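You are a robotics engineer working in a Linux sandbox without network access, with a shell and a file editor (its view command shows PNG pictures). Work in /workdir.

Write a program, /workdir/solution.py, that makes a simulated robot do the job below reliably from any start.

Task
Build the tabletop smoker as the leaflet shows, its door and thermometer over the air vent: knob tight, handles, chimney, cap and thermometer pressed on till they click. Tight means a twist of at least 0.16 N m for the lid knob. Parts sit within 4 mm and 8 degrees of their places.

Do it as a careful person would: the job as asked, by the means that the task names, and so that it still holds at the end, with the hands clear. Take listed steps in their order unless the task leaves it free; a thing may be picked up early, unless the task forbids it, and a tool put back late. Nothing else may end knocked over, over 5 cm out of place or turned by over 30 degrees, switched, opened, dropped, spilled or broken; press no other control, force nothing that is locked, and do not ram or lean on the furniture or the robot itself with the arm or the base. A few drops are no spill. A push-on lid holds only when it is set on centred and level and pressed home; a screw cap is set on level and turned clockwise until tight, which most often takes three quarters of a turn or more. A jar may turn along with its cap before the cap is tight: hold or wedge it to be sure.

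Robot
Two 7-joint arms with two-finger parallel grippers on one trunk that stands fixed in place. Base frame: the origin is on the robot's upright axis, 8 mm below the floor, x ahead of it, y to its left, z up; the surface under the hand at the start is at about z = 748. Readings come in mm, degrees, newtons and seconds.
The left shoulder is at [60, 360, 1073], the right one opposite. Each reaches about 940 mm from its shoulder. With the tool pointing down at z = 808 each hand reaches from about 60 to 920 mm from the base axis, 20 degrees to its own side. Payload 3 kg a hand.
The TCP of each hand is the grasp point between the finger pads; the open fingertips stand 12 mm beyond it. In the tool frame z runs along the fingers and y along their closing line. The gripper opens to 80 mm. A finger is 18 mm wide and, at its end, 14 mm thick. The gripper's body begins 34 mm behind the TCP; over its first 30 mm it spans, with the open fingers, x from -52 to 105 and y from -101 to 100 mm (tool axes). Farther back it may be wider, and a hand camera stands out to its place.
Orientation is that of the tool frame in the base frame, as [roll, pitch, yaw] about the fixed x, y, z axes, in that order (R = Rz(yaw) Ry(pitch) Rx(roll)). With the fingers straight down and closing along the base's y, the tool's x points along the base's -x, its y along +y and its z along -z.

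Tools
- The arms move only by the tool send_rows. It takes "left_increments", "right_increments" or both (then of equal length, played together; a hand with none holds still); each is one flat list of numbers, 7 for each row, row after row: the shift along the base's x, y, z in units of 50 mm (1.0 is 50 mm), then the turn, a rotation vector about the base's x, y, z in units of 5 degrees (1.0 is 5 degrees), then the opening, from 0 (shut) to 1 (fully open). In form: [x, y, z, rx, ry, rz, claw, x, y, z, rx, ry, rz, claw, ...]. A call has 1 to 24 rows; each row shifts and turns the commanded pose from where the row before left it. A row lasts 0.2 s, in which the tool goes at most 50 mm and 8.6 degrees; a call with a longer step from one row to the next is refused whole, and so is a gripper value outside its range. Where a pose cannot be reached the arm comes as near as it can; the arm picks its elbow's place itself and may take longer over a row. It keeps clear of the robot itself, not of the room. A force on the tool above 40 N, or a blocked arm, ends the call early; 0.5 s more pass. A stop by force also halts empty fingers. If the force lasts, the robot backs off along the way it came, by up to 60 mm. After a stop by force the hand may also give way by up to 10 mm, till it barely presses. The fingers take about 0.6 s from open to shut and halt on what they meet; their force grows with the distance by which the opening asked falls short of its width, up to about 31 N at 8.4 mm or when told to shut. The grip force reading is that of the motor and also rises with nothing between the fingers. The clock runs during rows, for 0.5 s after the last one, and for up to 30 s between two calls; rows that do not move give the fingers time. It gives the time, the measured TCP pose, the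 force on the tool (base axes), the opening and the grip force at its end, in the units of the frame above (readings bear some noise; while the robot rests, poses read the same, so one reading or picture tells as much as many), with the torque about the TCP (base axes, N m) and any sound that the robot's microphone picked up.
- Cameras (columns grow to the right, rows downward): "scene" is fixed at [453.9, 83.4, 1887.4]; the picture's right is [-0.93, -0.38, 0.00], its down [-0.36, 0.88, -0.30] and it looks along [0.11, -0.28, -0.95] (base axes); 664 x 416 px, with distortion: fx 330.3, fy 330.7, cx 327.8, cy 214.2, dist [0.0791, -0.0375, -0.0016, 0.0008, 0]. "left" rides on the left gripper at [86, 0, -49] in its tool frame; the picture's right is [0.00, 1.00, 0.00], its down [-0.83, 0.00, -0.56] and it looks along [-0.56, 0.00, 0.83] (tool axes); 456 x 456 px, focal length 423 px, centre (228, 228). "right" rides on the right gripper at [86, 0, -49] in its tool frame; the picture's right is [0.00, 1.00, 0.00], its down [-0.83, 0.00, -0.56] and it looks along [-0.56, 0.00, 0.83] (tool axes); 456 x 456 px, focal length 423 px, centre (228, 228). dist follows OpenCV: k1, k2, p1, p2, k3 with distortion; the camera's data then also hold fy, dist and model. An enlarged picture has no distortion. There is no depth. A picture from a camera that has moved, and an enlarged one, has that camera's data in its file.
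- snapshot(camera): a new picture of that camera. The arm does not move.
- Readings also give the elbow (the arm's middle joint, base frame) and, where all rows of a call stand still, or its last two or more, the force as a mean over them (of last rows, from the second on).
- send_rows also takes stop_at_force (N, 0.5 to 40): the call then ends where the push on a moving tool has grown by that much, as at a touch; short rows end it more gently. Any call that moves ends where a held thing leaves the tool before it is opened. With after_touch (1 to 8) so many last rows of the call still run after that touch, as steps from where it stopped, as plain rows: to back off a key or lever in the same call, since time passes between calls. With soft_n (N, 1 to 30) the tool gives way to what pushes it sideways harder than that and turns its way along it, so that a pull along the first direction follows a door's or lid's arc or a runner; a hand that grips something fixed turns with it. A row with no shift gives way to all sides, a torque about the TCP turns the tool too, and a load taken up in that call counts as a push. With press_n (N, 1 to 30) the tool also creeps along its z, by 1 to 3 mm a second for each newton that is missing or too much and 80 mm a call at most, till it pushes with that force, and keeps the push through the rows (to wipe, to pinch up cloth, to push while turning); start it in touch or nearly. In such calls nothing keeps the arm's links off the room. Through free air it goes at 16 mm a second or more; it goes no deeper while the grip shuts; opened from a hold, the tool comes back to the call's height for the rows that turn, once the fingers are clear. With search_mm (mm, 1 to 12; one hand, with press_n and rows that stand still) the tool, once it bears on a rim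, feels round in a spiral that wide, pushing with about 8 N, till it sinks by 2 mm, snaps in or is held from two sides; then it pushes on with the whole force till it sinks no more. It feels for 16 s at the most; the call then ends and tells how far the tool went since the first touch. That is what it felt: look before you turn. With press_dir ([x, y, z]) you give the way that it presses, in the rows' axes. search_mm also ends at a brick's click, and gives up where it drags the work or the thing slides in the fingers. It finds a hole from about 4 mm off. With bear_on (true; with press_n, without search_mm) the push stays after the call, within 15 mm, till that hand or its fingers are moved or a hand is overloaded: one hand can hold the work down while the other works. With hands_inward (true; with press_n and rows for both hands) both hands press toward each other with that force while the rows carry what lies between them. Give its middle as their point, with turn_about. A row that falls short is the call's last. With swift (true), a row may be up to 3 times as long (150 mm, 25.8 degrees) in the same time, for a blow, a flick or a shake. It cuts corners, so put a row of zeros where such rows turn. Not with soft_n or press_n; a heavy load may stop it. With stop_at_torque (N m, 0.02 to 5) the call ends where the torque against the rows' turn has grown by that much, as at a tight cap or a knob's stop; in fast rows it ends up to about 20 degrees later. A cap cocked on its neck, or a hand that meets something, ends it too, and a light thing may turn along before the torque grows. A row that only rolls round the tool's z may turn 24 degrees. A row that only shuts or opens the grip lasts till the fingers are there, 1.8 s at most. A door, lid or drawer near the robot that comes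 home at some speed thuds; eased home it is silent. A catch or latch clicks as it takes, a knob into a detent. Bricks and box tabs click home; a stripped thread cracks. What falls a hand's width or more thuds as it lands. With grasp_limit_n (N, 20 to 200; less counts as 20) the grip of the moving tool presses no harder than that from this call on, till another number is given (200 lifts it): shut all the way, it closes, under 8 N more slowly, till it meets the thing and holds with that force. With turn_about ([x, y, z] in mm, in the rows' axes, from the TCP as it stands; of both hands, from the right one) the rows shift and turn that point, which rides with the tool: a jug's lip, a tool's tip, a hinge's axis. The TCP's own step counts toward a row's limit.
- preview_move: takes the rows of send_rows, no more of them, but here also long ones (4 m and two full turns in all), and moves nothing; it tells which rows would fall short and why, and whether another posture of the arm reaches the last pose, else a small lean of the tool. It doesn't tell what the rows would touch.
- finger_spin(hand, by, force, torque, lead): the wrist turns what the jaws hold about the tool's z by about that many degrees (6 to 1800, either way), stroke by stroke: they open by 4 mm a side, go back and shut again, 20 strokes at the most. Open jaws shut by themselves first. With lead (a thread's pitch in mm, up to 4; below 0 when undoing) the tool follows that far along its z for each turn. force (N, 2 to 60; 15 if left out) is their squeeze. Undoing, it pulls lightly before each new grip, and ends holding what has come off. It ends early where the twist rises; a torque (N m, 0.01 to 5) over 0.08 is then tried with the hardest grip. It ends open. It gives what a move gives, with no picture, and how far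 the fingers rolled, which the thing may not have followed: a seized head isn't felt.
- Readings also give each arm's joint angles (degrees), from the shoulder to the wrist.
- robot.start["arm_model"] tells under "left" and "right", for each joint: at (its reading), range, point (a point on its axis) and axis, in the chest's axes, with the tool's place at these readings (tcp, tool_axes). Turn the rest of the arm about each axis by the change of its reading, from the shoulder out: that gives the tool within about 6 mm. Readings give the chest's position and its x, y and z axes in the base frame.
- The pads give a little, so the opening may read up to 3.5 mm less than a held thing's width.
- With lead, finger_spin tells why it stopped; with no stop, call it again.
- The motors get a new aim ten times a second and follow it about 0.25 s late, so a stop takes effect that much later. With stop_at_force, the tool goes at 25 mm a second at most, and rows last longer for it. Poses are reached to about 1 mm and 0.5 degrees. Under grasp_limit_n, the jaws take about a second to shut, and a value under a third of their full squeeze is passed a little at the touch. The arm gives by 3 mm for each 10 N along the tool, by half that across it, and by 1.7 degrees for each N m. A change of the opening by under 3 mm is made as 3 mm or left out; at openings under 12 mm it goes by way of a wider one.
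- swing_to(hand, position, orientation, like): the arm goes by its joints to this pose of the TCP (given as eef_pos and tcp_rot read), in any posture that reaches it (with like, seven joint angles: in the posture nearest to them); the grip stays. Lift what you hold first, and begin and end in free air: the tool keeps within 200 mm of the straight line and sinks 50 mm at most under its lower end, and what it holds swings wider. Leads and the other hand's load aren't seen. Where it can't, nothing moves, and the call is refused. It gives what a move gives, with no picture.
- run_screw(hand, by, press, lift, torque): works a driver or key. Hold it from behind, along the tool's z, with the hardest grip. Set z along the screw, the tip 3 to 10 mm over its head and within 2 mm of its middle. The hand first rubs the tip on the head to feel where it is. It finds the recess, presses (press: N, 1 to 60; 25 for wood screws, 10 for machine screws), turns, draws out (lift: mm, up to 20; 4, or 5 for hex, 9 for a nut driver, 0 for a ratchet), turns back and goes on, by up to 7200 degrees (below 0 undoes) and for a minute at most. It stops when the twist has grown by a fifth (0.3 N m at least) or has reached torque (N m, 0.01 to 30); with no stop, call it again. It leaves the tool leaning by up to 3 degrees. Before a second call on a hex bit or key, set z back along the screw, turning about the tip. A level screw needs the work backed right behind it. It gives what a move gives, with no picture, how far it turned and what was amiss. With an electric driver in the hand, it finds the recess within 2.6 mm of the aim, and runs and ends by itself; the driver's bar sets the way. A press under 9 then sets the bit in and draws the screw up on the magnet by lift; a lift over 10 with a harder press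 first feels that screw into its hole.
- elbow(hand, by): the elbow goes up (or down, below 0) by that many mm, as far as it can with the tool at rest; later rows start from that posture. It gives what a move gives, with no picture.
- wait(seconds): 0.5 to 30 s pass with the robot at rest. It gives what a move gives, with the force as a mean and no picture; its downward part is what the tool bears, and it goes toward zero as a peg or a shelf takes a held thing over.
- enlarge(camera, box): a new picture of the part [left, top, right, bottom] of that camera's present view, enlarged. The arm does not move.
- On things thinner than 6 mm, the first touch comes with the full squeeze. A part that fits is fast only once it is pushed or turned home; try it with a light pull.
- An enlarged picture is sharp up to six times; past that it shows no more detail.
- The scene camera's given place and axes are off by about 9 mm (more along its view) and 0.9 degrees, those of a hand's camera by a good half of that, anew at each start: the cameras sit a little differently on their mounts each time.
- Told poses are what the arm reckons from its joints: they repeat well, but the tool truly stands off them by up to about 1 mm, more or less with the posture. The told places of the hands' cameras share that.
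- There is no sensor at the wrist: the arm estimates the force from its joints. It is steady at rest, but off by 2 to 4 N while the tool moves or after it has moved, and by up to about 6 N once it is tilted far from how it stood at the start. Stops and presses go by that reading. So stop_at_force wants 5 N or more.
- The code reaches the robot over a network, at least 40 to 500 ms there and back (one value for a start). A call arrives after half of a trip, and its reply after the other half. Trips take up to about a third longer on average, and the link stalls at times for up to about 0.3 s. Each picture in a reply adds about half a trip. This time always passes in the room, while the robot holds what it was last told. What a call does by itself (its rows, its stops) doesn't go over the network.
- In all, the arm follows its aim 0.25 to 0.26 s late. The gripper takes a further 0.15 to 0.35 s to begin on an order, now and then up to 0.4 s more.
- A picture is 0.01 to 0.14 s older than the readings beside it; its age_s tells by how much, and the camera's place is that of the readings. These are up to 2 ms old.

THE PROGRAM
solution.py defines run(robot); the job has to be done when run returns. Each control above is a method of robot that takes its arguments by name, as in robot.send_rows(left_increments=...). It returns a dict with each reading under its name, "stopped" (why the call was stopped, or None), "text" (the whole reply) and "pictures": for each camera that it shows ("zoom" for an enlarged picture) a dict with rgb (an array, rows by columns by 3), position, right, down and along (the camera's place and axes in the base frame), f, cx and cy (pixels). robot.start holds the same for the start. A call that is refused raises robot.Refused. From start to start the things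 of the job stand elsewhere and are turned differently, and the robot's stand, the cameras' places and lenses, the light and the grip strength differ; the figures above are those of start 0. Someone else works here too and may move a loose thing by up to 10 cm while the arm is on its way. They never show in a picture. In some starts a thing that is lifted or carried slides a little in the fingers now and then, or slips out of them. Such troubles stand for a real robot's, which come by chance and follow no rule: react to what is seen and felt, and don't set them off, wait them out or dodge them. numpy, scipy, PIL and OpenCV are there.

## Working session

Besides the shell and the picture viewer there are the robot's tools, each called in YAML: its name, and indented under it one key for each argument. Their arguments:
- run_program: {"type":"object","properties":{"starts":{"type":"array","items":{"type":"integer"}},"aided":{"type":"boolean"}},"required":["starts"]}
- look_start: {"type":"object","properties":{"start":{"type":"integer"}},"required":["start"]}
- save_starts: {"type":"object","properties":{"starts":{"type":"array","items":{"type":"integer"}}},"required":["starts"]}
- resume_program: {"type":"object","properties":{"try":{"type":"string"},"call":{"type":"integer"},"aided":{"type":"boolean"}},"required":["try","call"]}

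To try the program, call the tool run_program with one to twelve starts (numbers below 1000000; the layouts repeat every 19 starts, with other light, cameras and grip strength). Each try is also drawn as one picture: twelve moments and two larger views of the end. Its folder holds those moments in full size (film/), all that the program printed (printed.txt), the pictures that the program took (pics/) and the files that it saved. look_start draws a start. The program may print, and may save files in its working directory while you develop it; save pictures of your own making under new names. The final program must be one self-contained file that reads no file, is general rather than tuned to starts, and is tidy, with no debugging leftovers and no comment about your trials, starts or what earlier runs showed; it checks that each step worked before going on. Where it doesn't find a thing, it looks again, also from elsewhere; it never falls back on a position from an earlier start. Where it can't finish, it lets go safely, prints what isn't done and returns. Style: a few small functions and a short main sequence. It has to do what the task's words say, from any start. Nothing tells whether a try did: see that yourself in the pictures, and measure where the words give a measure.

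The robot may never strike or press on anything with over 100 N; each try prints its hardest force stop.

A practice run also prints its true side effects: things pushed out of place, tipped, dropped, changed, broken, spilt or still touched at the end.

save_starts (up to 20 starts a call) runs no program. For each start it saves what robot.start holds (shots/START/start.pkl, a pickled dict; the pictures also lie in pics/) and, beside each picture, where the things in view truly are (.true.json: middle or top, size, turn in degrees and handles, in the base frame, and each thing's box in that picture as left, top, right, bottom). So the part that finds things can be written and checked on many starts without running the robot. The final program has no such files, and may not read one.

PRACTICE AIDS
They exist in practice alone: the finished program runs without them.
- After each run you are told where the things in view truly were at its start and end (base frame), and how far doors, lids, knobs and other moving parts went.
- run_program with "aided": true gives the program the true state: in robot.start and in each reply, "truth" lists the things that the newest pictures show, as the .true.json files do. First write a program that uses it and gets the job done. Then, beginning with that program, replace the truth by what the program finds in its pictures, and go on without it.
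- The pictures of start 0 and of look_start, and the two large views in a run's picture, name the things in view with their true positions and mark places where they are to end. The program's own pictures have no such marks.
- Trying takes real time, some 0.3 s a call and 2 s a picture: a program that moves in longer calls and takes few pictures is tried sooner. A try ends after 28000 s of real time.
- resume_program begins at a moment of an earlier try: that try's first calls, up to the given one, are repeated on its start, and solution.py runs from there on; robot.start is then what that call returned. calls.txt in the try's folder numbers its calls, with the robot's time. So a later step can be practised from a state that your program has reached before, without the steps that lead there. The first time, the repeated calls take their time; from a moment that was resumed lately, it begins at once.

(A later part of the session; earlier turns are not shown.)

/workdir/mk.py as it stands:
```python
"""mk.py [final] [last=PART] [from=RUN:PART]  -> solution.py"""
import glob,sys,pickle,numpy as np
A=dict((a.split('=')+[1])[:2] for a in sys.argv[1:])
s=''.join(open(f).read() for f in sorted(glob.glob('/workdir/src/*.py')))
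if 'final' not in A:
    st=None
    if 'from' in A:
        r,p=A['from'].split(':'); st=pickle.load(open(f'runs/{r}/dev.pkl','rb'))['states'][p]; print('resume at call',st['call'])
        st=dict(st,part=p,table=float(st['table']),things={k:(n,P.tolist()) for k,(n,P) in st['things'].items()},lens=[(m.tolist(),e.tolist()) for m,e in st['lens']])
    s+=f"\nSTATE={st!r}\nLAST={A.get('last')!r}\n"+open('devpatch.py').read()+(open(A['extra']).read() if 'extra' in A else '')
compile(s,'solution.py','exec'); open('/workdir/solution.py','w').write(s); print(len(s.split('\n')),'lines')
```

```bash
cd /workdir && cat src/d_arm.py src/e_parts.py
```

```text
# ---------------------------------------------------------------- moving

DOWN = frame(pitch=180)
DOWNWARD = [0, 0, -1]
NEAREST, FARTHEST = 232, 717  # from the shoulder to the wrist
MOST_SPIN = 148  # of the hand, either way from the middle of its range


def tool_pose(position, yaw, tilt=0):
    """Fingers down, and leaning by the tilt away from the camera, which looks along the yaw."""
    return frame(*position, pitch=-tilt, yaw=yaw) @ DOWN


def heading(tool):
    return yaw_of(tool @ DOWN)


def lean(tool):
    return np.degrees(np.arccos(np.clip(-tool[..., 2, 2], -1, 1)))


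def raised(pose, height):
    return frame(z=height) @ pose


class Arm:
    """One arm with its latest readings."""

    def __init__(self, robot, name):
        self.robot, self.name, self.side = robot, name, 1 if name == "left" else -1
        self.shoulder = np.array([60, 360 * self.side, 1073])
        self.sounds, self.camera = "", robot.start["pictures"][name]
        self.note(robot.start)
        self.opening = min(self.width, 80)
        self.lens = Lens(inv(self.pose) @ camera_pose(self.camera), np.eye(4))
        self.home = tool_pose([390, 590 * self.side, 1200], 35 * self.side)

    def note(self, reply):
        self.pose = frame(*reply[self.name + "_eef_pos"], *reply[self.name + "_tcp_rot"])
        self.width, self.joints = reply[self.name + "_width"], reply[self.name + "_joint angles"]
        self.push = reply[self.name + "_ft_force"][2]
        self.sounds += "".join(line for line in reply["text"].splitlines(True) if line.startswith("heard"))
        return reply["stopped"]

    def shoot(self, body=None):
        """Takes a picture, enlarged around a body if there is room for that."""
        self.note(self.robot.wait(seconds=0.5))
        if body:
            centre = np.array([self.camera["cx"], self.camera["cy"]])
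            x, y, z = apply(inv(self.pose @ self.lens.mount @ self.lens.error), body.middle)
            half = max(40, (body.shape.radius + 25) * self.camera["f"] / z)
            if half < 0.85 * centre.min():
                middle = (centre + np.array([x, y]) * self.camera["f"] / z).clip(half, 2 * centre - half)
                reply = self.robot.enlarge(camera=self.name, box=np.r_[middle - half, middle + half].round().tolist())
                return Shot(reply["pictures"]["zoom"], self.lens, self.width)
        return Shot(self.robot.snapshot(camera=self.name)["pictures"][self.name], self.lens, self.width)

    def send(self, steps, **options):
        """Plays steps of a shift and a turn each. Gives why they were stopped, if they were."""
        rows = [[*step[:3] / 50, *step[3:] / 5, self.opening / 80] for step in steps]
        for first in range(0, len(rows), 24):
            increments = {self.name + "_increments": np.ravel(rows[first:first + 24]).tolist()}
            stopped = self.note(self.robot.send_rows(**increments, **options))
            if stopped:
                return stopped
        return None

    def follow(self, *poses, pace=45, **options):
        """Goes through the poses, at most by the pace in a row."""
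        steps = []
        for before, after in zip((self.pose, *poses), poses):
            step = np.r_[after[:3, 3] - before[:3, 3], turn_of(after @ inv(before))]
            count = int(max(norm(step[:3]) / pace, norm(step[3:]) / 8.4)) + 1
            steps += [step / count] * count
        return self.send(steps, **options)

    def move(self, *poses, **options):
        stopped = self.follow(*poses, **options)
        if stopped:
            raise Trouble(f"the {self.name} hand was stopped: {stopped}")

    def aim(self, pose):
        """Takes out what is left of the way to a pose near by."""
        for _ in range(3):
            if norm(self.pose[:3, 3] - pose[:3, 3]) < 0.4 and norm(turn_of(inv(self.pose) @ pose)) < 0.4:
                break
            self.move(pose, pace=10)

    def stay(self, rows, **options):
        return self.send(np.zeros((rows, 6)), **options)

    def jaws(self, opening):
        if opening != self.opening:
            self.opening = opening
            self.stay(3)

    def wrist(self, pose):
        """From the shoulder to the middle of the wrist."""
        axis = pose[:3, 2]
        flange = pose[:3, 3] - 207 * axis - self.shoulder
        outward = flange * [1, 1, 0]
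        outward -= (outward @ axis) * axis
        return flange - 88 * outward / norm(outward)

    def bearing(self, point):
        return np.degrees(np.arctan2(point[1] - self.shoulder[1], point[0] - self.shoulder[0]))

    def spin(self, pose):
        return wrap(heading(pose) - self.bearing(pose[:3, 3]) + 45 * self.side)

    def polar(self, pose):
        """Radius, bearing, height, spin and lean of a pose, seen from the shoulder."""
        x, y, z = pose[:3, 3] - self.shoulder
        lean = turn_of(frame(yaw=-heading(pose)) @ pose @ DOWN)
        return np.r_[np.hypot(x, y), self.bearing(pose[:3, 3]), z, self.spin(pose), lean]

    def from_polar(self, polar):
        """That pose, or the nearest to it within reach."""
        radius, bearing, z, spin = polar[:4]
        pose = frame(*self.shoulder, yaw=bearing) @ frame(radius, 0, z, yaw=spin - 45 * self.side)
        pose[:3, :3] = pose[:3, :3] @ Rotation.from_rotvec(polar[4:], degrees=True).as_matrix() @ DOWN[:3, :3]
        wrist = self.wrist(pose)
        out = norm(wrist[:2])
        allowed = np.clip(out, *np.sqrt((np.square([NEAREST, FARTHEST]) - wrist[2] ** 2).clip(0)))
        pose[:2, 3] += wrist[:2] * (allowed / out - 1)
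        return pose

    def strain(self, pose):
        """How awkward a pose is for the arm: infinite if out of reach."""
        stretch, spin = norm(self.wrist(pose)), abs(self.spin(pose))
        if not NEAREST < stretch < FARTHEST or spin > MOST_SPIN:
            return np.inf
        return max(0, stretch - 690, 270 - stretch) / 4 + (spin / 90) ** 2

    def bodies(self, pose, opening):
        """The fingers, the hand and the forearm at a pose."""
        wrist = self.wrist(pose)
        forearm = frame(*self.shoulder + wrist, yaw=np.degrees(np.arctan2(wrist[1], wrist[0])))
        return [Body(finger_shape(round(opening)), pose), Body(WRIST, pose), Body(FOREARM, forearm)]

    def shadow(self, pose):
        """Points along the whole arm at a pose, as seen from above."""
        corners = np.array([self.shoulder, self.shoulder + self.wrist(pose), pose[:3, 3] - 207 * pose[:3, 2], pose[:3, 3]])
        return np.linspace(corners[:-1, :2], corners[1:, :2], 12).reshape(-1, 2)

    def leg(self, start, end):
        change = abs(end - start)
        count = int(max(norm(change[:3] * [1, 12, 1]) / 40,
                        (abs((end - start)[[1, 3]].sum()) + norm(change[4:])) / 8)) + 1
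        return [self.from_polar(polar) for polar in np.linspace(start, end, count + 1)]

    def travel(self, goal, obstacles, load=None):
        """Goes up, across and down to the goal, no higher than is needed to clear everything."""
        def is_clear(pose):
            carried = [Body(load.shape, pose @ load.pose)] if load else []
            return clearance(self.bodies(pose, max(self.width, self.opening)) + carried, obstacles, 25) >= 25

        start, end = self.polar(self.pose), self.polar(goal)
        for height in np.arange(max(start[2], end[2]), max(start[2], end[2], 130) + 25, 25):
            over = [np.r_[polar[:2], height, polar[3:]] for polar in (start, end)]
            if all(is_clear(pose) for pose in self.leg(*over)):
                break
        corners = [start, *over, end]
        poses = [pose for a, b in zip(corners, corners[1:]) for pose in self.leg(a, b)[1:]]
        self.move(*poses, pace=30 if load else 48)

    def park(self, obstacles):
        """Leaves the table to the other arm and straightens the elbow."""
        if norm(self.pose[:3, 3] - self.home[:3, 3]) > 20:
            self.travel(self.home, obstacles)
        if abs(self.joints[2]) > 20:
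            orientation = Rotation.from_matrix(self.home[:3, :3]).as_euler("xyz", degrees=True)
            with contextlib.suppress(self.robot.Refused):
                self.note(self.robot.swing_to(hand=self.name, position=self.home[:3, 3].tolist(),
                                              orientation=orientation.tolist(), like=[-35, -29, 0, 128, 0, 80, 0]))


# ---------------------------------------------------------------- the leaflet

@dataclass(eq=False)
class Grip:
    """Where the middle of the pads goes on a part; they close along that frame's y."""
    at: np.ndarray
    width: float
    opening: float  # to take it
    release: float  # to let go of it
    cost: float = 0
    firm: bool = True  # enough to seat the part


@dataclass(eq=False)
class Part:
    name: str
    shape: Shape
    host: str  # the part that takes it
    seat: np.ndarray  # its place in the host's frame
    depth: float  # of its way in, from the seat's mouth
    symmetry: int  # the turn after which it is the same again
    grips: list
    fastening: str = "loose"
    tumbles: tuple = ()  # the tilts at which a small part comes to rest after a fall

    @property
    def headroom(self):
        """The height over its seat at which it is clear of its host."""
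        return SHAPES[self.host].bounds.high[2] - self.seat[2, 3] + 12

    def stances(self, step):
        """The poses in which it can rest on a level top, turned by so many degrees from one to the next."""
        depth, width, _ = self.shape.bounds.high
        for tilt in self.tumbles or (0,):
            pose = frame(roll=tilt) @ frame(yaw=90 * (width > 2 * depth)) @ frame(*-self.shape.middle)
            pose = raised(pose, -apply(pose, self.shape.wire)[:, 2].min())
            yield from around(*range(0, 360 if tilt % 180 else self.symmetry, step)) @ pose


ROUND = 15


def centre_grips(z, width, cost=0):
    return [Grip(frame(x, 0, z), width, width + 16, width + 12, cost + 4 * abs(x)) for x in (0, 4)]


DOOR_GRIPS = [Grip(frame(x, 0, z), 24, 38, 32, cost) for x, z, cost in ((-8, 63, 0), (-8, 66, 3), (-10.5, 61, 20))]
DOOR_GRIPS += [Grip(frame(-8.5, 0, 42), 60, 74, 70, cost=40, firm=False)]
HANDLE_GRIPS = [Grip(frame(x, 0, z), 16, 28, 20, cost) for x, z, cost in ((27, 27, 0), (31, 26, 1), (30, 29.5, 4))]
HANDLE_GRIPS += [Grip(frame(0, *at, yaw=90), 69, 80, 77, cost=25) for at in ((0, 25), (3, 22), (6, 22), (7, 27), (0, 16))]
HANDLE_GRIPS += [Grip(frame(x, 6, 22, roll=90), 16, 32, 28, cost=abs(x)) for x in (-34, -25, 25, 34)]
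HANDLE_GRIPS += [Grip(frame(30, 0, 16), 16, 32, 28, cost=25, firm=False)]
KNOB_GRIPS = centre_grips(25, 30) + centre_grips(20, 30, cost=20)
KNOB_GRIPS += [Grip(frame(x, 0, 28), 30, 46, 42, cost=6 * x, firm=False) for x in (10, 12.5, 15)]
CHIMNEY_GRIPS = centre_grips(49, 27.5) + [Grip(frame(z=30, roll=90), 60, 78, 74)]
CHIMNEY_GRIPS += [Grip(frame(x, 0, 11), 27.5, 44, 40, firm=False) for x in (0, 4)]
PARTS = [
    Part("basket", BASKET, "bowl", frame(z=40), 8, ROUND, [Grip(frame(0, 48.5, 36), 3, 22, 18)]),
    Part("chunk", CHUNK, "basket", frame(z=3), 20, ROUND,
         [Grip(frame(z=32), 36.5, 52, 44), Grip(frame(z=18, roll=90), 36, 52, 48)], tumbles=(0, 90)),
    Part("barrel", BARREL, "bowl", frame(z=88), 12, 360,
         [Grip(at @ frame(0, 88.5, 123), 3, 20, 18) for at in around(*range(0, 360, 10))]),
    Part("door", DOOR, "barrel", frame(-97, 0, 24), 47, 180, DOOR_GRIPS, tumbles=(90,)),
    Part("left handle", HANDLE, "barrel", frame(0, 113, 92.5), 13, 180, HANDLE_GRIPS, "push", (90, 115, 180)),
    Part("right handle", HANDLE, "barrel", frame(0, -113, 92.5), 13, 180, HANDLE_GRIPS, "push", (90, 115, 180)),
    Part("pan", PAN, "barrel", frame(z=39), 45, ROUND,
         [Grip(frame(z=z), 18, 36, 30, cost) for z, cost in ((61, 0), (65, 5))]),
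    Part("grate", GRATE, "barrel", frame(z=112), 20, 180,
         [Grip(frame(z=18, yaw=90), 4, 22, 18), Grip(frame(z=19), 34, 48, 44, cost=6)]),
    Part("lid", LID, "barrel", frame(z=124), 8, 360,
         [Grip(at @ frame(z=70), 6, 22, 18) for at in around(*range(0, 180, 15))]),
    Part("knob", KNOB, "lid", frame(z=56), 14, ROUND, KNOB_GRIPS, "screw", (0, 71, 100, 180)),
    Part("chimney", CHIMNEY, "lid", frame(45, 0, 56), 12, ROUND, CHIMNEY_GRIPS, "press", (0, 90)),
    Part("cap", CAP, "chimney", frame(z=50), 10, ROUND, centre_grips(18, 38) + centre_grips(12, 38, cost=20),
         "press", (0, 51, 90, 153)),
    Part("thermometer", THERMOMETER, "lid", frame(-46, 0, 28), 40, ROUND,
         centre_grips(48, 36) + centre_grips(38.5, 36, cost=20) + [Grip(frame(z=14), 3.6, 22, 18, cost=20)],
         "press", (68, 90, 180))]

# What there is to find at first: the shape, the turns to try for one that isn't round, and what it holds.
LAYOUT = {
    "barrel": (BARREL, None, {}), "bowl": (BOWL, None, {}), "lid": (LID, None, {}),
    "pan": (PAN, [0], {}), "grate": (GRATE, None, {}), "basket": (BASKET, [0], {}),
    "stand": (STAND, range(-56, 57, 8), {"thermometer": (0, 105, 10), "chimney": (0, 45, 10),
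                                         "cap": (0, -12, 10), "door": (0, -88, 10)}),
    "rest": (REST, range(-90, 90, 15), {"left handle": (0, 25, 7), "right handle": (0, -25, 7)}),
    "chunk": (CHUNK, [0], {}), "knob": (KNOB, [0], {})}
SHAPES = {"bowl": BOWL} | {part.name: part.shape for part in PARTS}
CLICKING = [part for part in PARTS if part.fastening in ("push", "press")]
```

```bash
cd /workdir && cat src/f_bench.py
```

```text
# ---------------------------------------------------------------- knowing where things are

# The left hand's x, y, z, yaw and tilt for a look over the table; the right hand mirrors them.
SURVEY = [(400, 620, 1200, 10, -14), (420, 320, 1200, 0, -4), (450, 80, 1200, -10, -14), (700, 250, 1180, 80, -10),
          (480, 520, 1200, 90, -14), (640, 360, 1130, 0, -20), (720, 420, 1180, -90, -2), (620, 300, 1150, -180, -25)]
LOOKING = 44  # the opening at which a hand's camera sees both fingers whole
SURE = 0.2  # the score from which a thing counts as seen
TALLEST = 130  # of the loose things
ARMS_APART = 240
TABLE_MIDDLE, TABLE_SPAN = frame(650, -100), [400, 800]


def cheapest(options, surcharge):
    """The best of (cost, option) pairs after a surcharge, which is only worked out where it can matter."""
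    least, choice = np.inf, None
    for cost, option in sorted(options, key=lambda entry: entry[0]):
        if cost >= least:
            break
        cost += surcharge(option)
        if cost < least:
            least, choice = cost, option
    return least, choice


class Bench:
    """The arms, and what is known of the things on the table."""

    def __init__(self, robot):
        self.arms = [Arm(robot, name) for name in ("left", "right")]
        self.table, self.things, self.carriers, self.arm = 740, {}, {}, self.arms[0]
        for name, (shape, _, riders) in LAYOUT.items():
            self.things[name] = Body(shape, TABLE_MIDDLE)
            self.things |= {rider: Body(SHAPES[rider], TABLE_MIDDLE @ frame(*at)) for rider, at in riders.items()}
            self.carriers |= dict.fromkeys(riders, name)
        self.lost, self.shifts = set(self.things), itertools.cycle((0, 50, -25, 25))
        self.first_shots = []  # of the table before anything was touched
        self.places = []  # on the table: where parts stood at first, and between neighbours
        self.failures = []  # the tool's poses for grasps of the present part that came to nothing

    def heard(self, sound):
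        return sum(arm.sounds.count(sound) for arm in self.arms)

    @property
    def clicks(self):
        return self.heard("snap") - self.heard("pop")

    def partner(self, arm):
        return self.arms[arm is self.arms[0]]

    def others(self, *names):
        known = [body for name, body in self.things.items() if name not in (*names, *self.lost)]
        return known + [Body(TABLE, frame(z=self.table))]

    def skyline(self, *names):
        """What a travelling hand keeps clear of, also if something on the table has been moved."""
        return self.others(*names) + [Body(TABLE, frame(z=self.table + TALLEST))]

    def stack(self, name):
        """The thing and all that it carries."""
        return [name] + [top for rider, carrier in self.carriers.items() if carrier == name for top in self.stack(rider)]

    def put(self, name, pose):
        sunk = self.table - apply(pose, self.things[name].shape.wire)[:, 2].min()
        motion = raised(pose, max(0, sunk - 1)) @ inv(self.things[name].pose)
        for moved in self.stack(name):
            self.things[moved].pose = motion @ self.things[moved].pose
            self.lost.discard(moved)

    def seat(self, part):
        return self.things[part.host].pose @ part.seat

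    def is_seated(self, part):
        miss = inv(self.seat(part)) @ self.things[part.name].pose
        return (max(norm(miss[:3, 3]), norm(miss[:3, 2] - [0, 0, 1]) * part.shape.radius) < 3.8
                and (part.symmetry == ROUND or abs(wrap(yaw_of(miss), part.symmetry)) < 4))

    def use(self, arm):
        for other in self.arms:
            if other is not arm or abs(arm.joints[2]) > 40:
                other.park(self.skyline())
        self.arm = arm

    def overview(self):
        """Shots of the whole table, each time from somewhat other places."""
        shots, shift = [], next(self.shifts)
        for arm in (self.arm, self.partner(self.arm)):
            self.use(arm)
            arm.opening = LOOKING
            for x, y, z, yaw, tilt in SURVEY:
                arm.travel(tool_pose([x + shift, (y + shift) * arm.side, z], yaw * arm.side, tilt), self.skyline())
                shots.append(arm.shoot())
        return shots

    def survey(self):
        shots, lenses = self.overview(), [arm.lens for arm in self.arms]
        self.table = align_lenses(shots, lenses, self.table)
        for name in LAYOUT:
            self.find(name, shots)
        self.table, self.first_shots = fit_lenses(shots, lenses, self.others()[:-1], self.table), shots
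        self.note_places()
        for shot in shots:
            shot.maps.clear()

    def note_places(self):
        feet = [self.things[part.name].pose[:3, 3] for part in PARTS
                if part.fastening == "loose" and part.name in LAYOUT.keys() - self.lost]
        self.places = [frame(*(a + b) / 2) for a, b in itertools.combinations_with_replacement(feet, 2) if norm(a - b) < 300]

    def stands_apart(self, body):
        return all(norm((body.pose - other.pose)[:2, 3]) > 0.8 * sum(b.shape.bounds.high[:2].min() for b in (body, other))
                   for other in self.others()[:-1])

    def has_room(self, body):
        """Whether the body is neither sunk into something known nor the same as it."""
        core = Body(Shape(Box(1, 1, 1)), frame(*body.middle))
        return all(clearance([body, core], [other], 0) > -3.5
                   and (other.shape is not body.shape or norm(body.middle - other.middle) > 10)
                   for other in self.others()[:-1])

    def way_out(self, body):
        """The shift along the table after which the smoker does not stand out over the body."""
        smoker = np.vstack([other.wire for other in map(self.things.get, self.stack("bowl"))])
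        away = (body.middle - self.things["bowl"].middle)[:2]
        for shift in np.outer(range(0, 100, 10), away / norm(away)):
            if body.wire[:, 2].min() > self.table + 20 or cdist(body.wire[:, :2] + shift, smoker[:, :2]).min() > 8:
                break
        return frame(*shift)

    def stops(self, part):
        """The poses in which there is room to set the part down."""
        bodies = (Body(part.shape, place @ stance) for place in self.places for stance in part.stances(45))
        bodies = (Body(part.shape, self.way_out(body) @ body.pose) for body in bodies)
        return [body.pose for body in bodies if clearance([body], self.others(part.name)[:-1], 8) >= 8]

    def spots(self, name):
        """Places all over the table, four of them next to where the thing was."""
        places = self.things[name].middle[:2] + grid(200, 800, 1600)[:, :2, 3] + 100
        return [frame(*place, self.table) for place in places if all(abs(place - TABLE_MIDDLE[:2, 3]) < TABLE_SPAN)]

    def standing(self, name, shots):
        """The score and body for a thing, with what it carries, that stands anywhere on the table."""
        (shape, turns, _), back, others = LAYOUT[name], inv(self.things[name].pose), self.others()
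        whole = Shape(*(solid for body in map(self.things.get, self.stack(name))
                        for solid in body.shape.solids_at(back @ body.pose)))
        poses = [spot @ turn for spot in self.spots(name) for turn in around(*turns or [0])]
        for mark, body in ranked(search(whole if turns else whole.drawing(False), poses, shots, STANDING, others)):
            if self.stands_apart(Body(shape, body.pose)) and (name != "knob" or brownness(body, shots, others) > 0.83):
                return [(mark, body if turns else turned_to_fit(Body(whole, body.pose), shots, others))]
        return []

    def fallen(self, part, shots):
        """Scores and bodies for a part where it was, in its seat, and lying where nothing like it lay at first."""
        others = self.others()
        poses = [raised(spot @ stance, 3) for spot in self.spots(part.name) if part.tumbles for stance in part.stances(15)]
        found = [(mark - max(0, score(body, self.first_shots, others)), body)
                 for mark, body in search(part.shape, poses, shots, FALLEN, others) if self.has_room(body)]
        for pose, favour in ((self.things[part.name].pose, 1.15), (self.seat(part), 1.05)):
            mark, body = match(Body(part.shape, pose), shots, FALLEN, others)
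            found.append((favour * mark, body))
        return [(mark, Body(part.shape, levelled(body.pose)) if part.symmetry == ROUND else body) for mark, body in found]

    def find(self, name, shots, part=None):
        """Searches for a thing and, if it is a part that has been handled, in every way in which it may lie."""
        self.carriers.pop(name, None)
        self.lost.update(self.stack(name))
        found = (self.standing(name, shots) if name in LAYOUT else []) + (self.fallen(part, shots) if part else [])
        for mark, body in ranked(found)[:1]:
            if mark > SURE:
                self.put(name, body.pose)

    def is_gone(self, name, shots):
        body, others = self.things[name], self.others(name)
        in_view = sum(len(shot.outline(body, others)[0]) for shot in shots) > 150
        return in_view and scan(body, shots, grid(1, 4, 4), others)[0] < 0.7 * SURE

    def review(self, name):
        """Looks all around a thing and over the table, and searches for whatever is not in its place."""
        shots = []
        with contextlib.suppress(Trouble):
            while len(shots) < 4 and name not in self.lost:
                shots.append(self.point(self.arm, name, heading(self.arm.pose) + 90, 400, -10).shoot())
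        shots += self.overview()
        for other in LAYOUT:
            if other not in (name, *self.carriers) and (other in self.lost or self.is_gone(other, shots)):
                self.find(other, shots)
        self.find(name, shots, next((part for part in PARTS if part.name == name), None))
        if name in self.lost:
            raise Trouble(f"the {name} is nowhere to be seen", name)

    def point(self, arm, name, yaw, distance, tilt, period=360):
        """Gives the arm's camera a clear view of a thing, from about that side and distance."""
        body, partner = self.things[name], self.partner(arm)
        others = self.others(name) + partner.bodies(partner.pose, partner.width)[:2]
        points, options = body.wire[::3], []
        for turn, lean, farther in itertools.product(range(-180, 180, 15), (0, -10, 10, -25), (0, -50, 60, 130)):
            pose = tool_pose(body.middle, yaw + turn, tilt + lean)
            pose = pose @ frame(*-apply(arm.lens.mount, np.array([0, 0, distance + farther])))
            options.append((arm.strain(pose) + (wrap(turn, period) / 20) ** 2 + abs(lean) / 5 + abs(farther) / 30, pose))

        def hindrance(pose):
            if (cdist(arm.shadow(pose), partner.shadow(partner.pose)).min() < ARMS_APART
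                    or clearance(arm.bodies(pose, 80), self.skyline(), 25) < 25):
                return np.inf
            eye = (pose @ arm.lens.mount)[:3, 3]
            return 20 * np.any([other.hides(points, eye) for other in others], axis=0).mean()

        pose = cheapest(options, hindrance)[1]
        if pose is None:
            raise Trouble(f"the {arm.name} hand finds no view of the {name}")
        arm.opening = 80
        arm.travel(pose, self.skyline())
        return arm

    def locate(self, name, shots, slack=STANDING):
        """Fits a thing anew near its known place."""
        body, others = self.things[name], self.others(name)
        mark, body = match(body, shots, slack, others)
        if name in LAYOUT and not LAYOUT[name][1]:
            body = turned_to_fit(body, shots, others, span=2 * slack[5])
            fit(body, shots, slack, others)
        if min(mark / 1.3, score(body, shots[-1:], others)) < SURE / 2:
            raise Trouble(f"the {name} is not where it was expected", name)
        self.put(name, body.pose)

    def inspect(self, name, yaw, tilt=0):
        shot = self.point(self.arm, name, yaw, 310, tilt).shoot(self.things[name])
        self.locate(name, [shot])
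        return shot

    def face(self, name):
        """Inspects a thing from the smoker's front."""
        return self.inspect(name, yaw_of(self.things["bowl"].pose) - 15 * self.arm.side, 5)


# ---------------------------------------------------------------- choosing a grasp

BACK = frame(z=-35)  # from a grasp to where the open fingers are clear of the part
MOST_LEAN = 55


@dataclass
class Way:
    """One way to hold a part where it rests."""
    tool: np.ndarray
    seated: bool
    effort: float
    risk: Callable  # worked out only where it can matter


@dataclass
class Grasp:
    arm: Arm
    grip: Grip
    hold: np.ndarray  # the tool's pose in the part's frame
    goal: np.ndarray  # the part's pose in its host's frame
    seated: bool  # whether that is in a seat or on the table
    final: bool  # whether it is to stay there


def risk(arm, pose, opening, width, body, obstacles):
    """The cost of how narrowly the hand gets to a body with open fingers, and up with shut ones."""
    approach = [pose, pose @ frame(z=-12)] + [raised(pose @ BACK, height) for height in (0, 45, 90, 135)]
    empty = [arm.bodies(step, opening) for step in approach]
    full = [arm.bodies(raised(pose, height), width) for height in (12, 30, 60, 105, 150)]
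    fingers, hand = 4, 15
    for ways, near in ((empty, obstacles + [body]), (full, obstacles)):
        fingers = clearance([way[0] for way in ways], obstacles, fingers)
        hand = clearance([body for way in ways for body in way[1:]], near, hand) if fingers > 0.8 else 0
        if hand < 2.5 or clearance([empty[0][0]], [body], 1) < 0.8:
            return np.inf
    return 8 / fingers + 60 / hand - 6


def is_blind(bench, part, seat, camera):
    """Whether the host hides the part's foot from a camera that rises with it to the seat's mouth."""
    foot, eye = (raised(pose, part.depth + 5)[:3, 3] for pose in (seat, camera))
    return bench.things[part.host].hides(foot[None], eye)[0]


def ways_to_hold(bench, part, pose, seated=False):
    """Lists the ways for each arm, grip and angle of the hand."""
    ways, body, others = collections.defaultdict(list), Body(part.shape, pose), bench.others(part.name)
    grips = [grip for grip in part.grips if grip.firm or not seated]
    for grip, flip, tilt in itertools.product(grips, (0, 180), range(-180, 180, 6)):
        tools = pose @ around(*range(0, 360, part.symmetry)) @ grip.at @ tool_pose([0, 0, 0], flip, tilt) @ frame(z=-3)
        tools = tools[(lean(tools) < MOST_LEAN) & (abs(tools[:, 2, 1]) < 0.24)]
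        for shape in (finger_shape(grip.release), WRIST):
            tools = tools[(tools[:, 2, :3] @ shape.wire.T).min(1) + tools[:, 2, 3] > bench.table]
        for arm, tool in itertools.product(bench.arms, tools):
            effort = max(arm.strain(tool), arm.strain(raised(tool, part.headroom if seated else 35)))
            if effort < np.inf:
                effort += grip.cost / 2 + lean(tool) / 9 + (lean(tool) / 42) ** 4
                effort += 12 * (seated and is_blind(bench, part, pose, tool @ arm.lens.mount))
                effort += sum(5 for failed in bench.failures if norm(turn_of(inv(failed) @ tool)) < 30)
                danger = functools.partial(risk, arm, tool, grip.release if seated else grip.opening, grip.width, body, others)
                ways[arm, grip, flip, tilt].append(Way(tool, seated, effort, functools.cache(danger)))
    return ways


def best_way(ways):
    return cheapest([(way.effort, way) for way in ways], lambda way: way.risk())


def link(takes, puts):
    """The least cost of moving a part in one grasp, and the arm, grip and angle for it."""
    efforts = {key: sum(min(way.effort for way in ways[key]) for ways in (takes, puts)) for key in takes if key in puts}
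    return cheapest([(effort, key) for key, effort in efforts.items()],
                    lambda key: best_way(takes[key])[0] + best_way(puts[key])[0] - efforts[key])


def by_way_of(stops, puts):
    """The ways to put a part down at any of the stops, each with the cost of going on from there."""
    merged = collections.defaultdict(list)
    for stop in stops:
        onward = link(stop, puts)[0]
        for key, ways in stop.items() if onward < np.inf else ():
            merged[key] += [replace(way, effort=way.effort + onward) for way in ways]
    return merged


def ways_to_pause(bench, part):
    """Lists the ways to hold the part at each stop: on the table, or loosely in the seat of a twin that comes later."""
    twins = [other for other in PARTS[PARTS.index(part) + 1:] if other.shape is part.shape]
    return ([ways_to_hold(bench, part, pose) for pose in bench.stops(part)]
            + [ways_to_hold(bench, part, raised(bench.seat(twin), 5), seated=True) for twin in twins])


def choose_grasp(bench, part):
    """The grasp that best takes the part to its seat, or else to a stop on the way there."""
    pose, host, stops = bench.things[part.name].pose, bench.things[part.host].pose, []
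    takes, puts = ways_to_hold(bench, part, pose), ways_to_hold(bench, part, bench.seat(part), seated=True)
    if best_way(itertools.chain(*takes.values()))[1] is None:
        raise Trouble(f"no hand can take the {part.name} where it is")
    for _ in range(4):
        key = link(takes, puts)[1]
        if key:
            hold, put = inv(pose) @ best_way(takes[key])[1].tool, best_way(puts[key])[1]
            return Grasp(*key[:2], hold, inv(host) @ put.tool @ inv(hold), put.seated, final=not stops)
        stops = stops or ways_to_pause(bench, part)
        puts = by_way_of(stops, puts)
    raise Trouble(f"no hand can bring the {part.name} to its seat")
```

```bash
cd /workdir && cat src/g_steps.py; cat devpatch.py | head -c 5000
```

```text
# ---------------------------------------------------------------- bringing a part to its seat

NUDGES = [np.eye(4)] + [about(at, frame(radius)) for radius in (1.3, 2.6) for at in around(0, 120, 240, 60, 180, 300)]


def feel(arm, goal, pace=2.5):
    """Goes toward the goal till the hand meets something. Gives the way that is left."""
    left = np.inf
    while True:
        stopped = arm.follow(goal, pace=pace, stop_at_force=6)
        before, left = left, norm(goal[:3, 3] - arm.pose[:3, 3])
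        if not stopped or left < 4 or left > before - 1.5:
            return left


def reach(arm, goal):
    """Goes to a goal that should be free."""
    if feel(arm, goal, pace=4.5) > 4:
        raise Trouble(f"something is in the way of the {arm.name} hand")
    arm.aim(goal)


def descend(bench, pose, *held, load=None):
    """Travels over the loose things and feels its way down between them."""
    bench.arm.travel(raised(pose, max(0, bench.table + TALLEST + 20 - pose[2, 3])), bench.skyline(*held), load)
    reach(bench.arm, pose)


def is_holding(grasp):
    return grasp.arm.opening == 0 and abs(grasp.arm.width - grasp.grip.width) < min(4, 0.75 * grasp.grip.width)


def let_go(arm, opening):
    if arm.push > 6:
        arm.stay(4, press_n=2, press_dir=DOWNWARD)
    arm.jaws(opening)
    arm.move(arm.pose @ BACK, pace=8)


def take(bench, part, grasp):
    arm, body = grasp.arm, bench.things[part.name]
    side_view = bench.inspect(part.name, heading(body.pose @ grasp.hold) - 60 * arm.side)
    arm.opening = grasp.grip.opening
    descend(bench, body.pose @ grasp.hold @ BACK)
    bench.locate(part.name, [side_view, arm.shoot()], LEANING if part.shape.radius < 50 else STANDING)
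    arm.aim(body.pose @ grasp.hold @ BACK)
    reach(arm, body.pose @ grasp.hold)
    arm.jaws(0)
    if not is_holding(grasp):
        raise Trouble(f"the fingers did not close on the {part.name}")
    shift = bench.way_out(body)
    bench.put(part.name, shift @ body.pose)
    arm.move(raised(shift @ arm.pose, 5), raised(shift @ arm.pose, 35), pace=7)


def line_up(bench, part, grasp, host_view):
    """Finds, with both hands' cameras, how the part lies between the pads and where its host is."""
    arm, watcher = grasp.arm, bench.partner(grasp.arm)
    body, host, own = bench.things[part.name], bench.things[part.host], arm.shoot()
    body.pose = arm.pose @ inv(grasp.hold)
    across, anchor = watcher.shoot(body), watcher.shoot(host)
    for shot in (across, anchor):
        shot.blockers += arm.bodies(arm.pose, arm.width)[:2]
    if host_view:
        fit(host, [host_view, own], STANDING, bench.others(part.host))
    else:
        bench.locate(part.host, [own, anchor], PUSHED)
    if bench.is_gone(part.host, [anchor]):
        raise Trouble(f"the {part.host} is not where it was expected", part.host)
    seen = match(host, [anchor], SHIFTED, bench.others(part.host))[1]
    across.told = frame(*host.middle - seen.middle) @ across.told
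    body.pose = match(body, [own, across], HELD, bench.others(part.name), arm.pose @ frame(z=3))[1].pose
    grasp.hold = inv(body.pose) @ arm.pose


def insert(bench, part, grasp, host_view):
    def over(height, nudge=np.eye(4)):
        return nudge @ raised(bench.things[part.host].pose @ grasp.goal @ grasp.hold, height)

    arm = grasp.arm
    arm.travel(over(part.headroom), bench.skyline(part.name), Body(part.shape, inv(grasp.hold)))
    bench.put(part.name, arm.pose @ inv(grasp.hold))
    bench.point(bench.partner(arm), part.name, heading(arm.pose) + 90, 400, 30, period=180)
    for count, nudge in enumerate(NUDGES):
        if count in (0, 1, 7):
            reach(arm, over(part.headroom))
            line_up(bench, part, grasp, None if count else host_view)  # a miss may have pushed the host
            arm.aim(over(part.headroom))
        reach(arm, over(part.depth + 5, nudge))
        feel(arm, over(-2, nudge))
        height = arm.pose[2, 3] - over(0)[2, 3]
        if height < (3 if part.fastening == "loose" else max(part.depth / 2, part.depth - 10)):
            return bench.put(part.name, bench.things[part.host].pose @ grasp.goal)
    raise Trouble(f"the {part.name} does not go into its seat")


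def set_down(bench, part, grasp, pose):
    bench.partner(grasp.arm).park(bench.skyline())
    descend(bench, raised(pose @ grasp.hold, 50), part.name, load=Body(part.shape, inv(grasp.hold)))
    feel(grasp.arm, raised(pose @ grasp.hold, -2))
    bench.put(part.name, pose)


@contextlib.contextmanager
def holding(bench, part, grasp):
    """Has the part in the hand for a while; after a trouble it is set back where it was."""
    origin = None
    try:
        take(bench, part, grasp)
        origin = bench.things[part.name].pose
        yield
    except Trouble:
        bench.failures.append(grasp.arm.pose)
        if origin is not None and is_holding(grasp):
            set_down(bench, part, grasp, origin)
        raise
    finally:
        let_go(grasp.arm, np.clip(grasp.arm.width + 4, grasp.grip.release, 80))
        bench.partner(grasp.arm).park(bench.skyline())


def bring(bench, part):
    """Sets the part into its seat."""
    grasp = choose_grasp(bench, part)
    bench.use(grasp.arm)
    host_view = grasp.seated and bench.face(part.host)
    with holding(bench, part, grasp):
        if grasp.seated:
            insert(bench, part, grasp, host_view)
        else:
            set_down(bench, part, grasp, bench.things[part.host].pose @ grasp.goal)
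        if grasp.final and part.fastening == "press":
            press(bench, (12, 18, 24, 24), CLICKING.index(part) + 1)
    if not grasp.final:
        raise Trouble(f"the {part.name} had to be set down for another grasp")
    bench.put(part.name, bench.seat(part))


# ---------------------------------------------------------------- fastening

def press(bench, forces, clicks):
    """Presses down ever harder till so many parts have clicked."""
    for force in forces:
        if bench.clicks < clicks:
            bench.arm.stay(8, press_n=force, press_dir=DOWNWARD)


def push_on(bench, part, clicks):
    """Presses on the part's top with shut fingers."""
    body, others = Body(part.shape, bench.seat(part)), bench.others(part.name)
    poses = [(tilt, body.pose @ tool_pose([0, 0, part.shape.bounds.high[2] + 4], yaw, tilt) @ frame(z=-12))
             for yaw in range(0, 360, 90) for tilt in range(-24, 25, 6)]
    options = [(arm.strain(raised(pose, 30)) + abs(tilt) / 3 + 5 * (arm is not bench.arm), (arm, pose))
               for arm in bench.arms for tilt, pose in poses]
    choice = cheapest(options, lambda option: risk(*option, 0, 0, body, others))[1]
    if choice is not None:
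        arm, pose = choice
        bench.use(arm)
        arm.opening = 0
        descend(bench, raised(pose, 30))
        feel(arm, raised(pose, -5), pace=1.5)
        press(bench, (12, 18, 24, 30, 30, 30), clicks)
        let_go(arm, 0)


def click_home(bench, part):
    """Makes sure that this part has clicked, and that none before it has popped out."""
    clicks = CLICKING.index(part) + 1
    for other in reversed(CLICKING[:clicks]):
        if bench.clicks < clicks and (other is part or bench.heard("pop")):
            push_on(bench, other, clicks)
    if bench.clicks < clicks:
        if part.shape is CHIMNEY:  # its ends look alike, but only one of them clicks
            bench.put(part.name, bench.seat(part) @ about(frame(*CHIMNEY.middle), frame(roll=180)))
        raise Trouble(f"the {part.name} did not click")


def widest_stroke(bench):
    """The arm that can turn the knob farthest in one grip, and its poses from first to last."""
    head, options = apply(bench.things["lid"].pose, np.array([0, 0, 84])), []
    for arm, tilt in itertools.product(bench.arms, (0, 3, 6, 10)):
        middle = arm.bearing(head) - 45 * arm.side
        poses = [tool_pose(head, middle + spin, tilt) for spin in range(140, -141, -20)]
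        for fine, run in itertools.groupby(poses, lambda pose: arm.strain(pose) < np.inf):
            run = list(run)
            options.append((fine * len(run) / (3 + tilt), (arm, run)))
    return ranked(options)[0][1]


@contextlib.contextmanager
def hand_at(bench, arm, pose, opening):
    """Has the open hand around a fitted part for a while."""
    bench.use(arm)
    arm.opening = opening
    arm.travel(pose @ BACK, bench.skyline())
    try:
        reach(arm, pose)
        yield
    finally:
        let_go(arm, opening)


def close_on(arm, width):
    arm.jaws(0)
    if abs(arm.width - width) > 4:
        raise Trouble("the fingers did not close on what they are to turn")


def turn_knob(arm, poses):
    """One stroke, bearing down so that the lid stays. Gives its angle and whether the knob stopped it."""
    bear = dict(press_n=20, press_dir=DOWNWARD, bear_on=True)
    here, first = arm.polar(arm.pose), arm.polar(raised(poses[0], 6))  # over the lid's collars
    over = np.r_[first[:3], here[3], first[4:]]
    arm.move(arm.from_polar(over), pace=5)
    arm.jaws(50)
    arm.move(*arm.leg(over, first))
    arm.aim(poses[0])
    close_on(arm, 30)
    arm.stay(4, **bear)
    steps = np.tile([1] * 23 + [-1], 5)  # a call ends with the twist taken off, as the next one counts from there
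    steps = steps[:np.argmax(steps.cumsum() > 7 * len(poses) - 7)]
    stopped = arm.send(np.outer(steps, [0, 0, 0, 0, 0, -20 / 7]), stop_at_torque=0.35, **bear)
    arm.stay(4, press_n=2, press_dir=DOWNWARD)
    arm.jaws(37)
    return first[3] - arm.spin(arm.pose), "torque" in (stopped or "")


def tighten(bench):
    """Turns the knob till it holds against fresh grips, the more of them the sooner it stops."""
    bench.face("lid")
    (arm, poses), turned, stops = widest_stroke(bench), 0, 0
    with hand_at(bench, arm, poses[0], 50):
        while stops < (3 if turned > 3 * 360 else 5):
            if turned > 8 * 360:
                raise Trouble("the knob does not get tight")
            angle, held = turn_knob(arm, poses)
            turned, stops = turned + angle, held * (1 + stops * (angle < 25))


def turn_in_place(bench, name, grasped, lift, angle):
    """Turns a thing about its axis, by a part of the grasped shape that is fast on it."""
    def arc(way):
        return [about(bench.things[name].pose, frame(z=lift, yaw=yaw)) @ way.tool for yaw in np.linspace(0, angle, 12)]

    options = [(way.effort, (way, arm, grip)) for part in PARTS if part.shape is grasped
               for (arm, grip, *_), ways in ways_to_hold(bench, part, bench.seat(part), seated=True).items() for way in ways]
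    choice = cheapest(options, lambda option: option[0].risk() + max(map(option[1].strain, arc(option[0]))))[1]
    if choice is not None:
        way, arm, grip = choice
        with hand_at(bench, arm, way.tool, grip.release):
            close_on(arm, grip.width)
            arm.move(*arc(way), raised(arc(way)[-1], -lift), pace=1)
        bench.put(name, bench.things[name].pose @ frame(yaw=angle))


def square(bench, name, grasped, lift):
    """Makes sure that a thing's front is over the vent; it may have turned along with the knob."""
    for tolerance in (2.5, 2.5, 3, 4, 5):
        shot = bench.face(name)
        bench.put(name, turned_to_fit(bench.things[name], [shot], bench.others(name)).pose)
        bench.locate(name, [shot])
        off = wrap(yaw_of(bench.things["bowl"].pose) - yaw_of(bench.things[name].pose))
        if abs(off) < tolerance:
            return
        turn_in_place(bench, name, grasped, lift, np.clip(off, -90, 90))
    raise Trouble(f"the {name}'s front does not stay over the vent")


# ---------------------------------------------------------------- the job

def check_seat(bench, part):
    shots, body = [bench.face(part.name), bench.arm.shoot()], bench.things[part.name]
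    upright = frame(*body.pose[:3, 3], yaw=yaw_of(body.pose))
    bench.locate(part.host, shots[1:], PUSHED)
    bench.locate(part.name, shots[:1], COCKED)
    if not bench.is_seated(part):
        raise Trouble(f"the {part.name} does not sit right")
    bench.put(part.name, upright)


def fit_part(bench, part):
    if not bench.is_seated(part):
        bring(bench, part)
    bench.carriers[part.name] = part.host
    if part in CLICKING:
        click_home(bench, part)
    elif part.fastening == "screw":
        tighten(bench)
        square(bench, "barrel", HANDLE, lift=0)
        square(bench, "lid", KNOB, lift=3)
    else:
        check_seat(bench, part)


def install(bench, part):
    """Fits a part; after a trouble it looks around and tries again."""
    doubtful, bench.failures = {part.host, part.name} & bench.lost, []
    for _ in range(9):
        try:
            for name in doubtful:
                bench.review(name)
            return fit_part(bench, part)
        except Trouble as trouble:
            print(f"{part.name}: {trouble}")
            doubtful = {trouble.about or part.name}
    raise Trouble(f"the {part.name} could not be fitted")


def run(robot):
    bench, to_do = Bench(robot), list(PARTS)
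    try:
        bench.survey()
        while to_do:
            install(bench, to_do[0])
            to_do.pop(0)
        print("The smoker is built.")
    except (Trouble, robot.Refused) as trouble:
        print(f"Stopped: {trouble}. Not done: {', '.join(part.name for part in to_do)}.")
    for arm in (bench.partner(bench.arm), bench.arm):
        with contextlib.suppress(Trouble, robot.Refused):
            arm.park(bench.skyline())


# ======== development logging
import resource, sys, time, pickle, traceback, builtins
np.set_printoptions(precision=1, suppress=True, linewidth=200)
G = dict(bench=None, clock=0, shots=[], fits=[], calls=0, t0=time.time(), truth=None)
def log(*a): open("out.txt", "a").write(f"{G['clock']:.0f}|{G['calls']} " + " ".join(map(str, a)) + "\n")
def print(*a): log("PRINT", *a)
def six(P): return np.r_[P[:3, 3], turn_of(P)].round(1)
def who(): return [f.name for f in traceback.extract_stack()[:-2] if f.name not in ("wrapped", "<genexpr>", "<lambda>")]
def sname(shape): return next((k for k, v in globals().items() if v is shape and k.isupper()), "?")
class Spy:
    def __init__(s, r): s.r = r; s.start = r.start; s.Refused = r.Refused
    def __getattr__(s, n):
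        def call(**k):
            assert G["clock"] < 3300, "practice time cap"
            r = getattr(s.r, n)(**k); G["calls"] += 1; G["clock"] = r.get("clock", G["clock"])
            if n in ("snapshot", "enlarge"): G["truth"] = r.get("truth")
            h = "left" if "left_increments" in k or k.get("hand") == "left" else "right"
            extra = [x[:260] for x in r["text"].split("\n") if x and not x.startswith(("left_", "right_", "chest", "clock")) and "joints allow" not in x] if n != "snapshot" else []
            extra = [x[:17] if "changed by as much" in x else x for x in extra]
            extra = [x.replace("; the commanded pose is now the measured one", "") for x in extra if "stops so far" not in x]
            if any("heard" in x or len(x) > 17 and "stopped" in x for x in extra): log("EVENT", "/".join(who()[-4:-1]), *extra)
            opts = {a: b for a, b in k.items() if "increments" not in a and a != "press_dir"}
            if n == "send_rows" and (opts or extra or not any(k[h + "_increments"][:6])) or n == "swing_to":
                log("   .", "/".join(who()[-4:-1]), h[0], opts if n == "send_rows" else n, np.array(r[h + "_eef_pos"]), "F", np.array(r[h + "_ft_force"]), "Tz", r[h + "_ft_torque"][2], "w", r[h + "_width"], *extra)
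            return r
        return call
_shot = Shot.__init__
def shot_init(s, picture, lens, opening):
    _shot(s, picture, lens, opening); b = G["bench"]; s.i = len(G["shots"]); G["recent"] = G.get("recent", [])[-2:] + [s]
    G["shots"].append(dict(picture, cam=next(a.name for a in b.arms if a.lens is lens), opening=opening, mount=lens.mount, error=lens.error, truth=G["truth"], call=G["calls"], table=b.table,
                           tag=G.get("part", "") + ":" + "/".join(who()[-4:-1]), things={k: (sname(v.shape), v.pose) for k, v in b.things.items() if k not in b.lost}, tool=b.arm.pose, q=b.arm.joints))
Shot.__init__ = shot_init
def note_fit(body, shots, others, tag, before, slack=None, about=None):
    G["fits"].append(dict(shape=sname(body.shape), before=before, pose=body.pose, shots=[s.i for s in shots], others=[(sname(v.shape), v.pose) for v in others], who=tag, part=G.get("part"), slack=slack, about=about))
    for s in shots: G["shots"][s.i].update(told=s.told, holder=(s.blockers[1].pose, G["bench"].arm.width) if len(s.blockers) > 1 else None)
    log(f"  fit#{len(G['fits']) - 1}", tag, sname(body.shape), [s.i for s in shots], "by", np.r_[(body.pose - before)[:3, 3], turn_of(body.pose @ inv(before))], "at", np.r_[body.pose[:3, 3], yaw_of(body.pose)], "score", [round(float(score(body, [s], others)), 2) for s in shots])
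_locate = Bench.locate
def locate(b, name, shots, slack=STANDING):
    before = b.things[name].pose
    try: _locate(b, name, shots, slack)
    finally: note_fit(b.things[name], shots, b.others(name), "locate", before, slack)
Bench.locate = locate
_line_up = line_up
def line_up(b, p, g, v):
    host, hold = b.things[p.host].pose, g.hold; _line_up(b, p, g, v); own, across, anchor = G["recent"]
    note_fit(b.things[p.host], [v or own, own, anchor], b.others(p.host), "host", host, STANDING)
    note_fit(b.things[p.name], [own, across], b.others(p.name), "held", g.arm.pose @ inv(hold), HELD, g.arm.pose @ frame(z=3))
    log("  ANCHOR", (across.told - anchor.told)[:3, 3], "angle", round(wrap(heading(b.partner(g.arm).pose) - heading(g.arm.pose))))
def traced(name, after=None, owner=None):
    f = getattr(owner, name) if owner else globals()[name]
    def wrapped(*a, **k):
        if name == "install": G["part"] = a[1].name; log("==", a[1].name, f"real {time.time() - G['t0']:.0f} cpu {time.process_time():.0f}"); dump()
        r = f(*a, **k)
        if after: log(" ", name, after(r, *a))
        return r
    setattr(owner, name, wrapped) if owner else globals().__setitem__(name, wrapped)
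def dump():
    b = G["bench"]
    G.setdefault("states", {})[G.get("part")] = dict(call=G["calls"], table=b.table, things={k: (sname(v.shape), v.pose) for k, v in b.things.items()}, lens=[(a.lens.mount, a.lens.error) for a in b.arms], arm=b.arms.index(b.arm), lost=set(b.lost), carriers=dict(b.carriers), clicks=b.clicks, places=[p.tolist() for p in b.places])
traced("install")
traced("choose_grasp", lambda
```

```bash
cd /workdir && export OMP_NUM_THREADS=1 OPENBLAS_NUM_THREADS=1 && python3 mk.py && df -h /workdir | tail -1 && du -sh runs
```

```text
1648 lines
/dev/vda        252G   11G   71G  14% /
9.1G	runs
```

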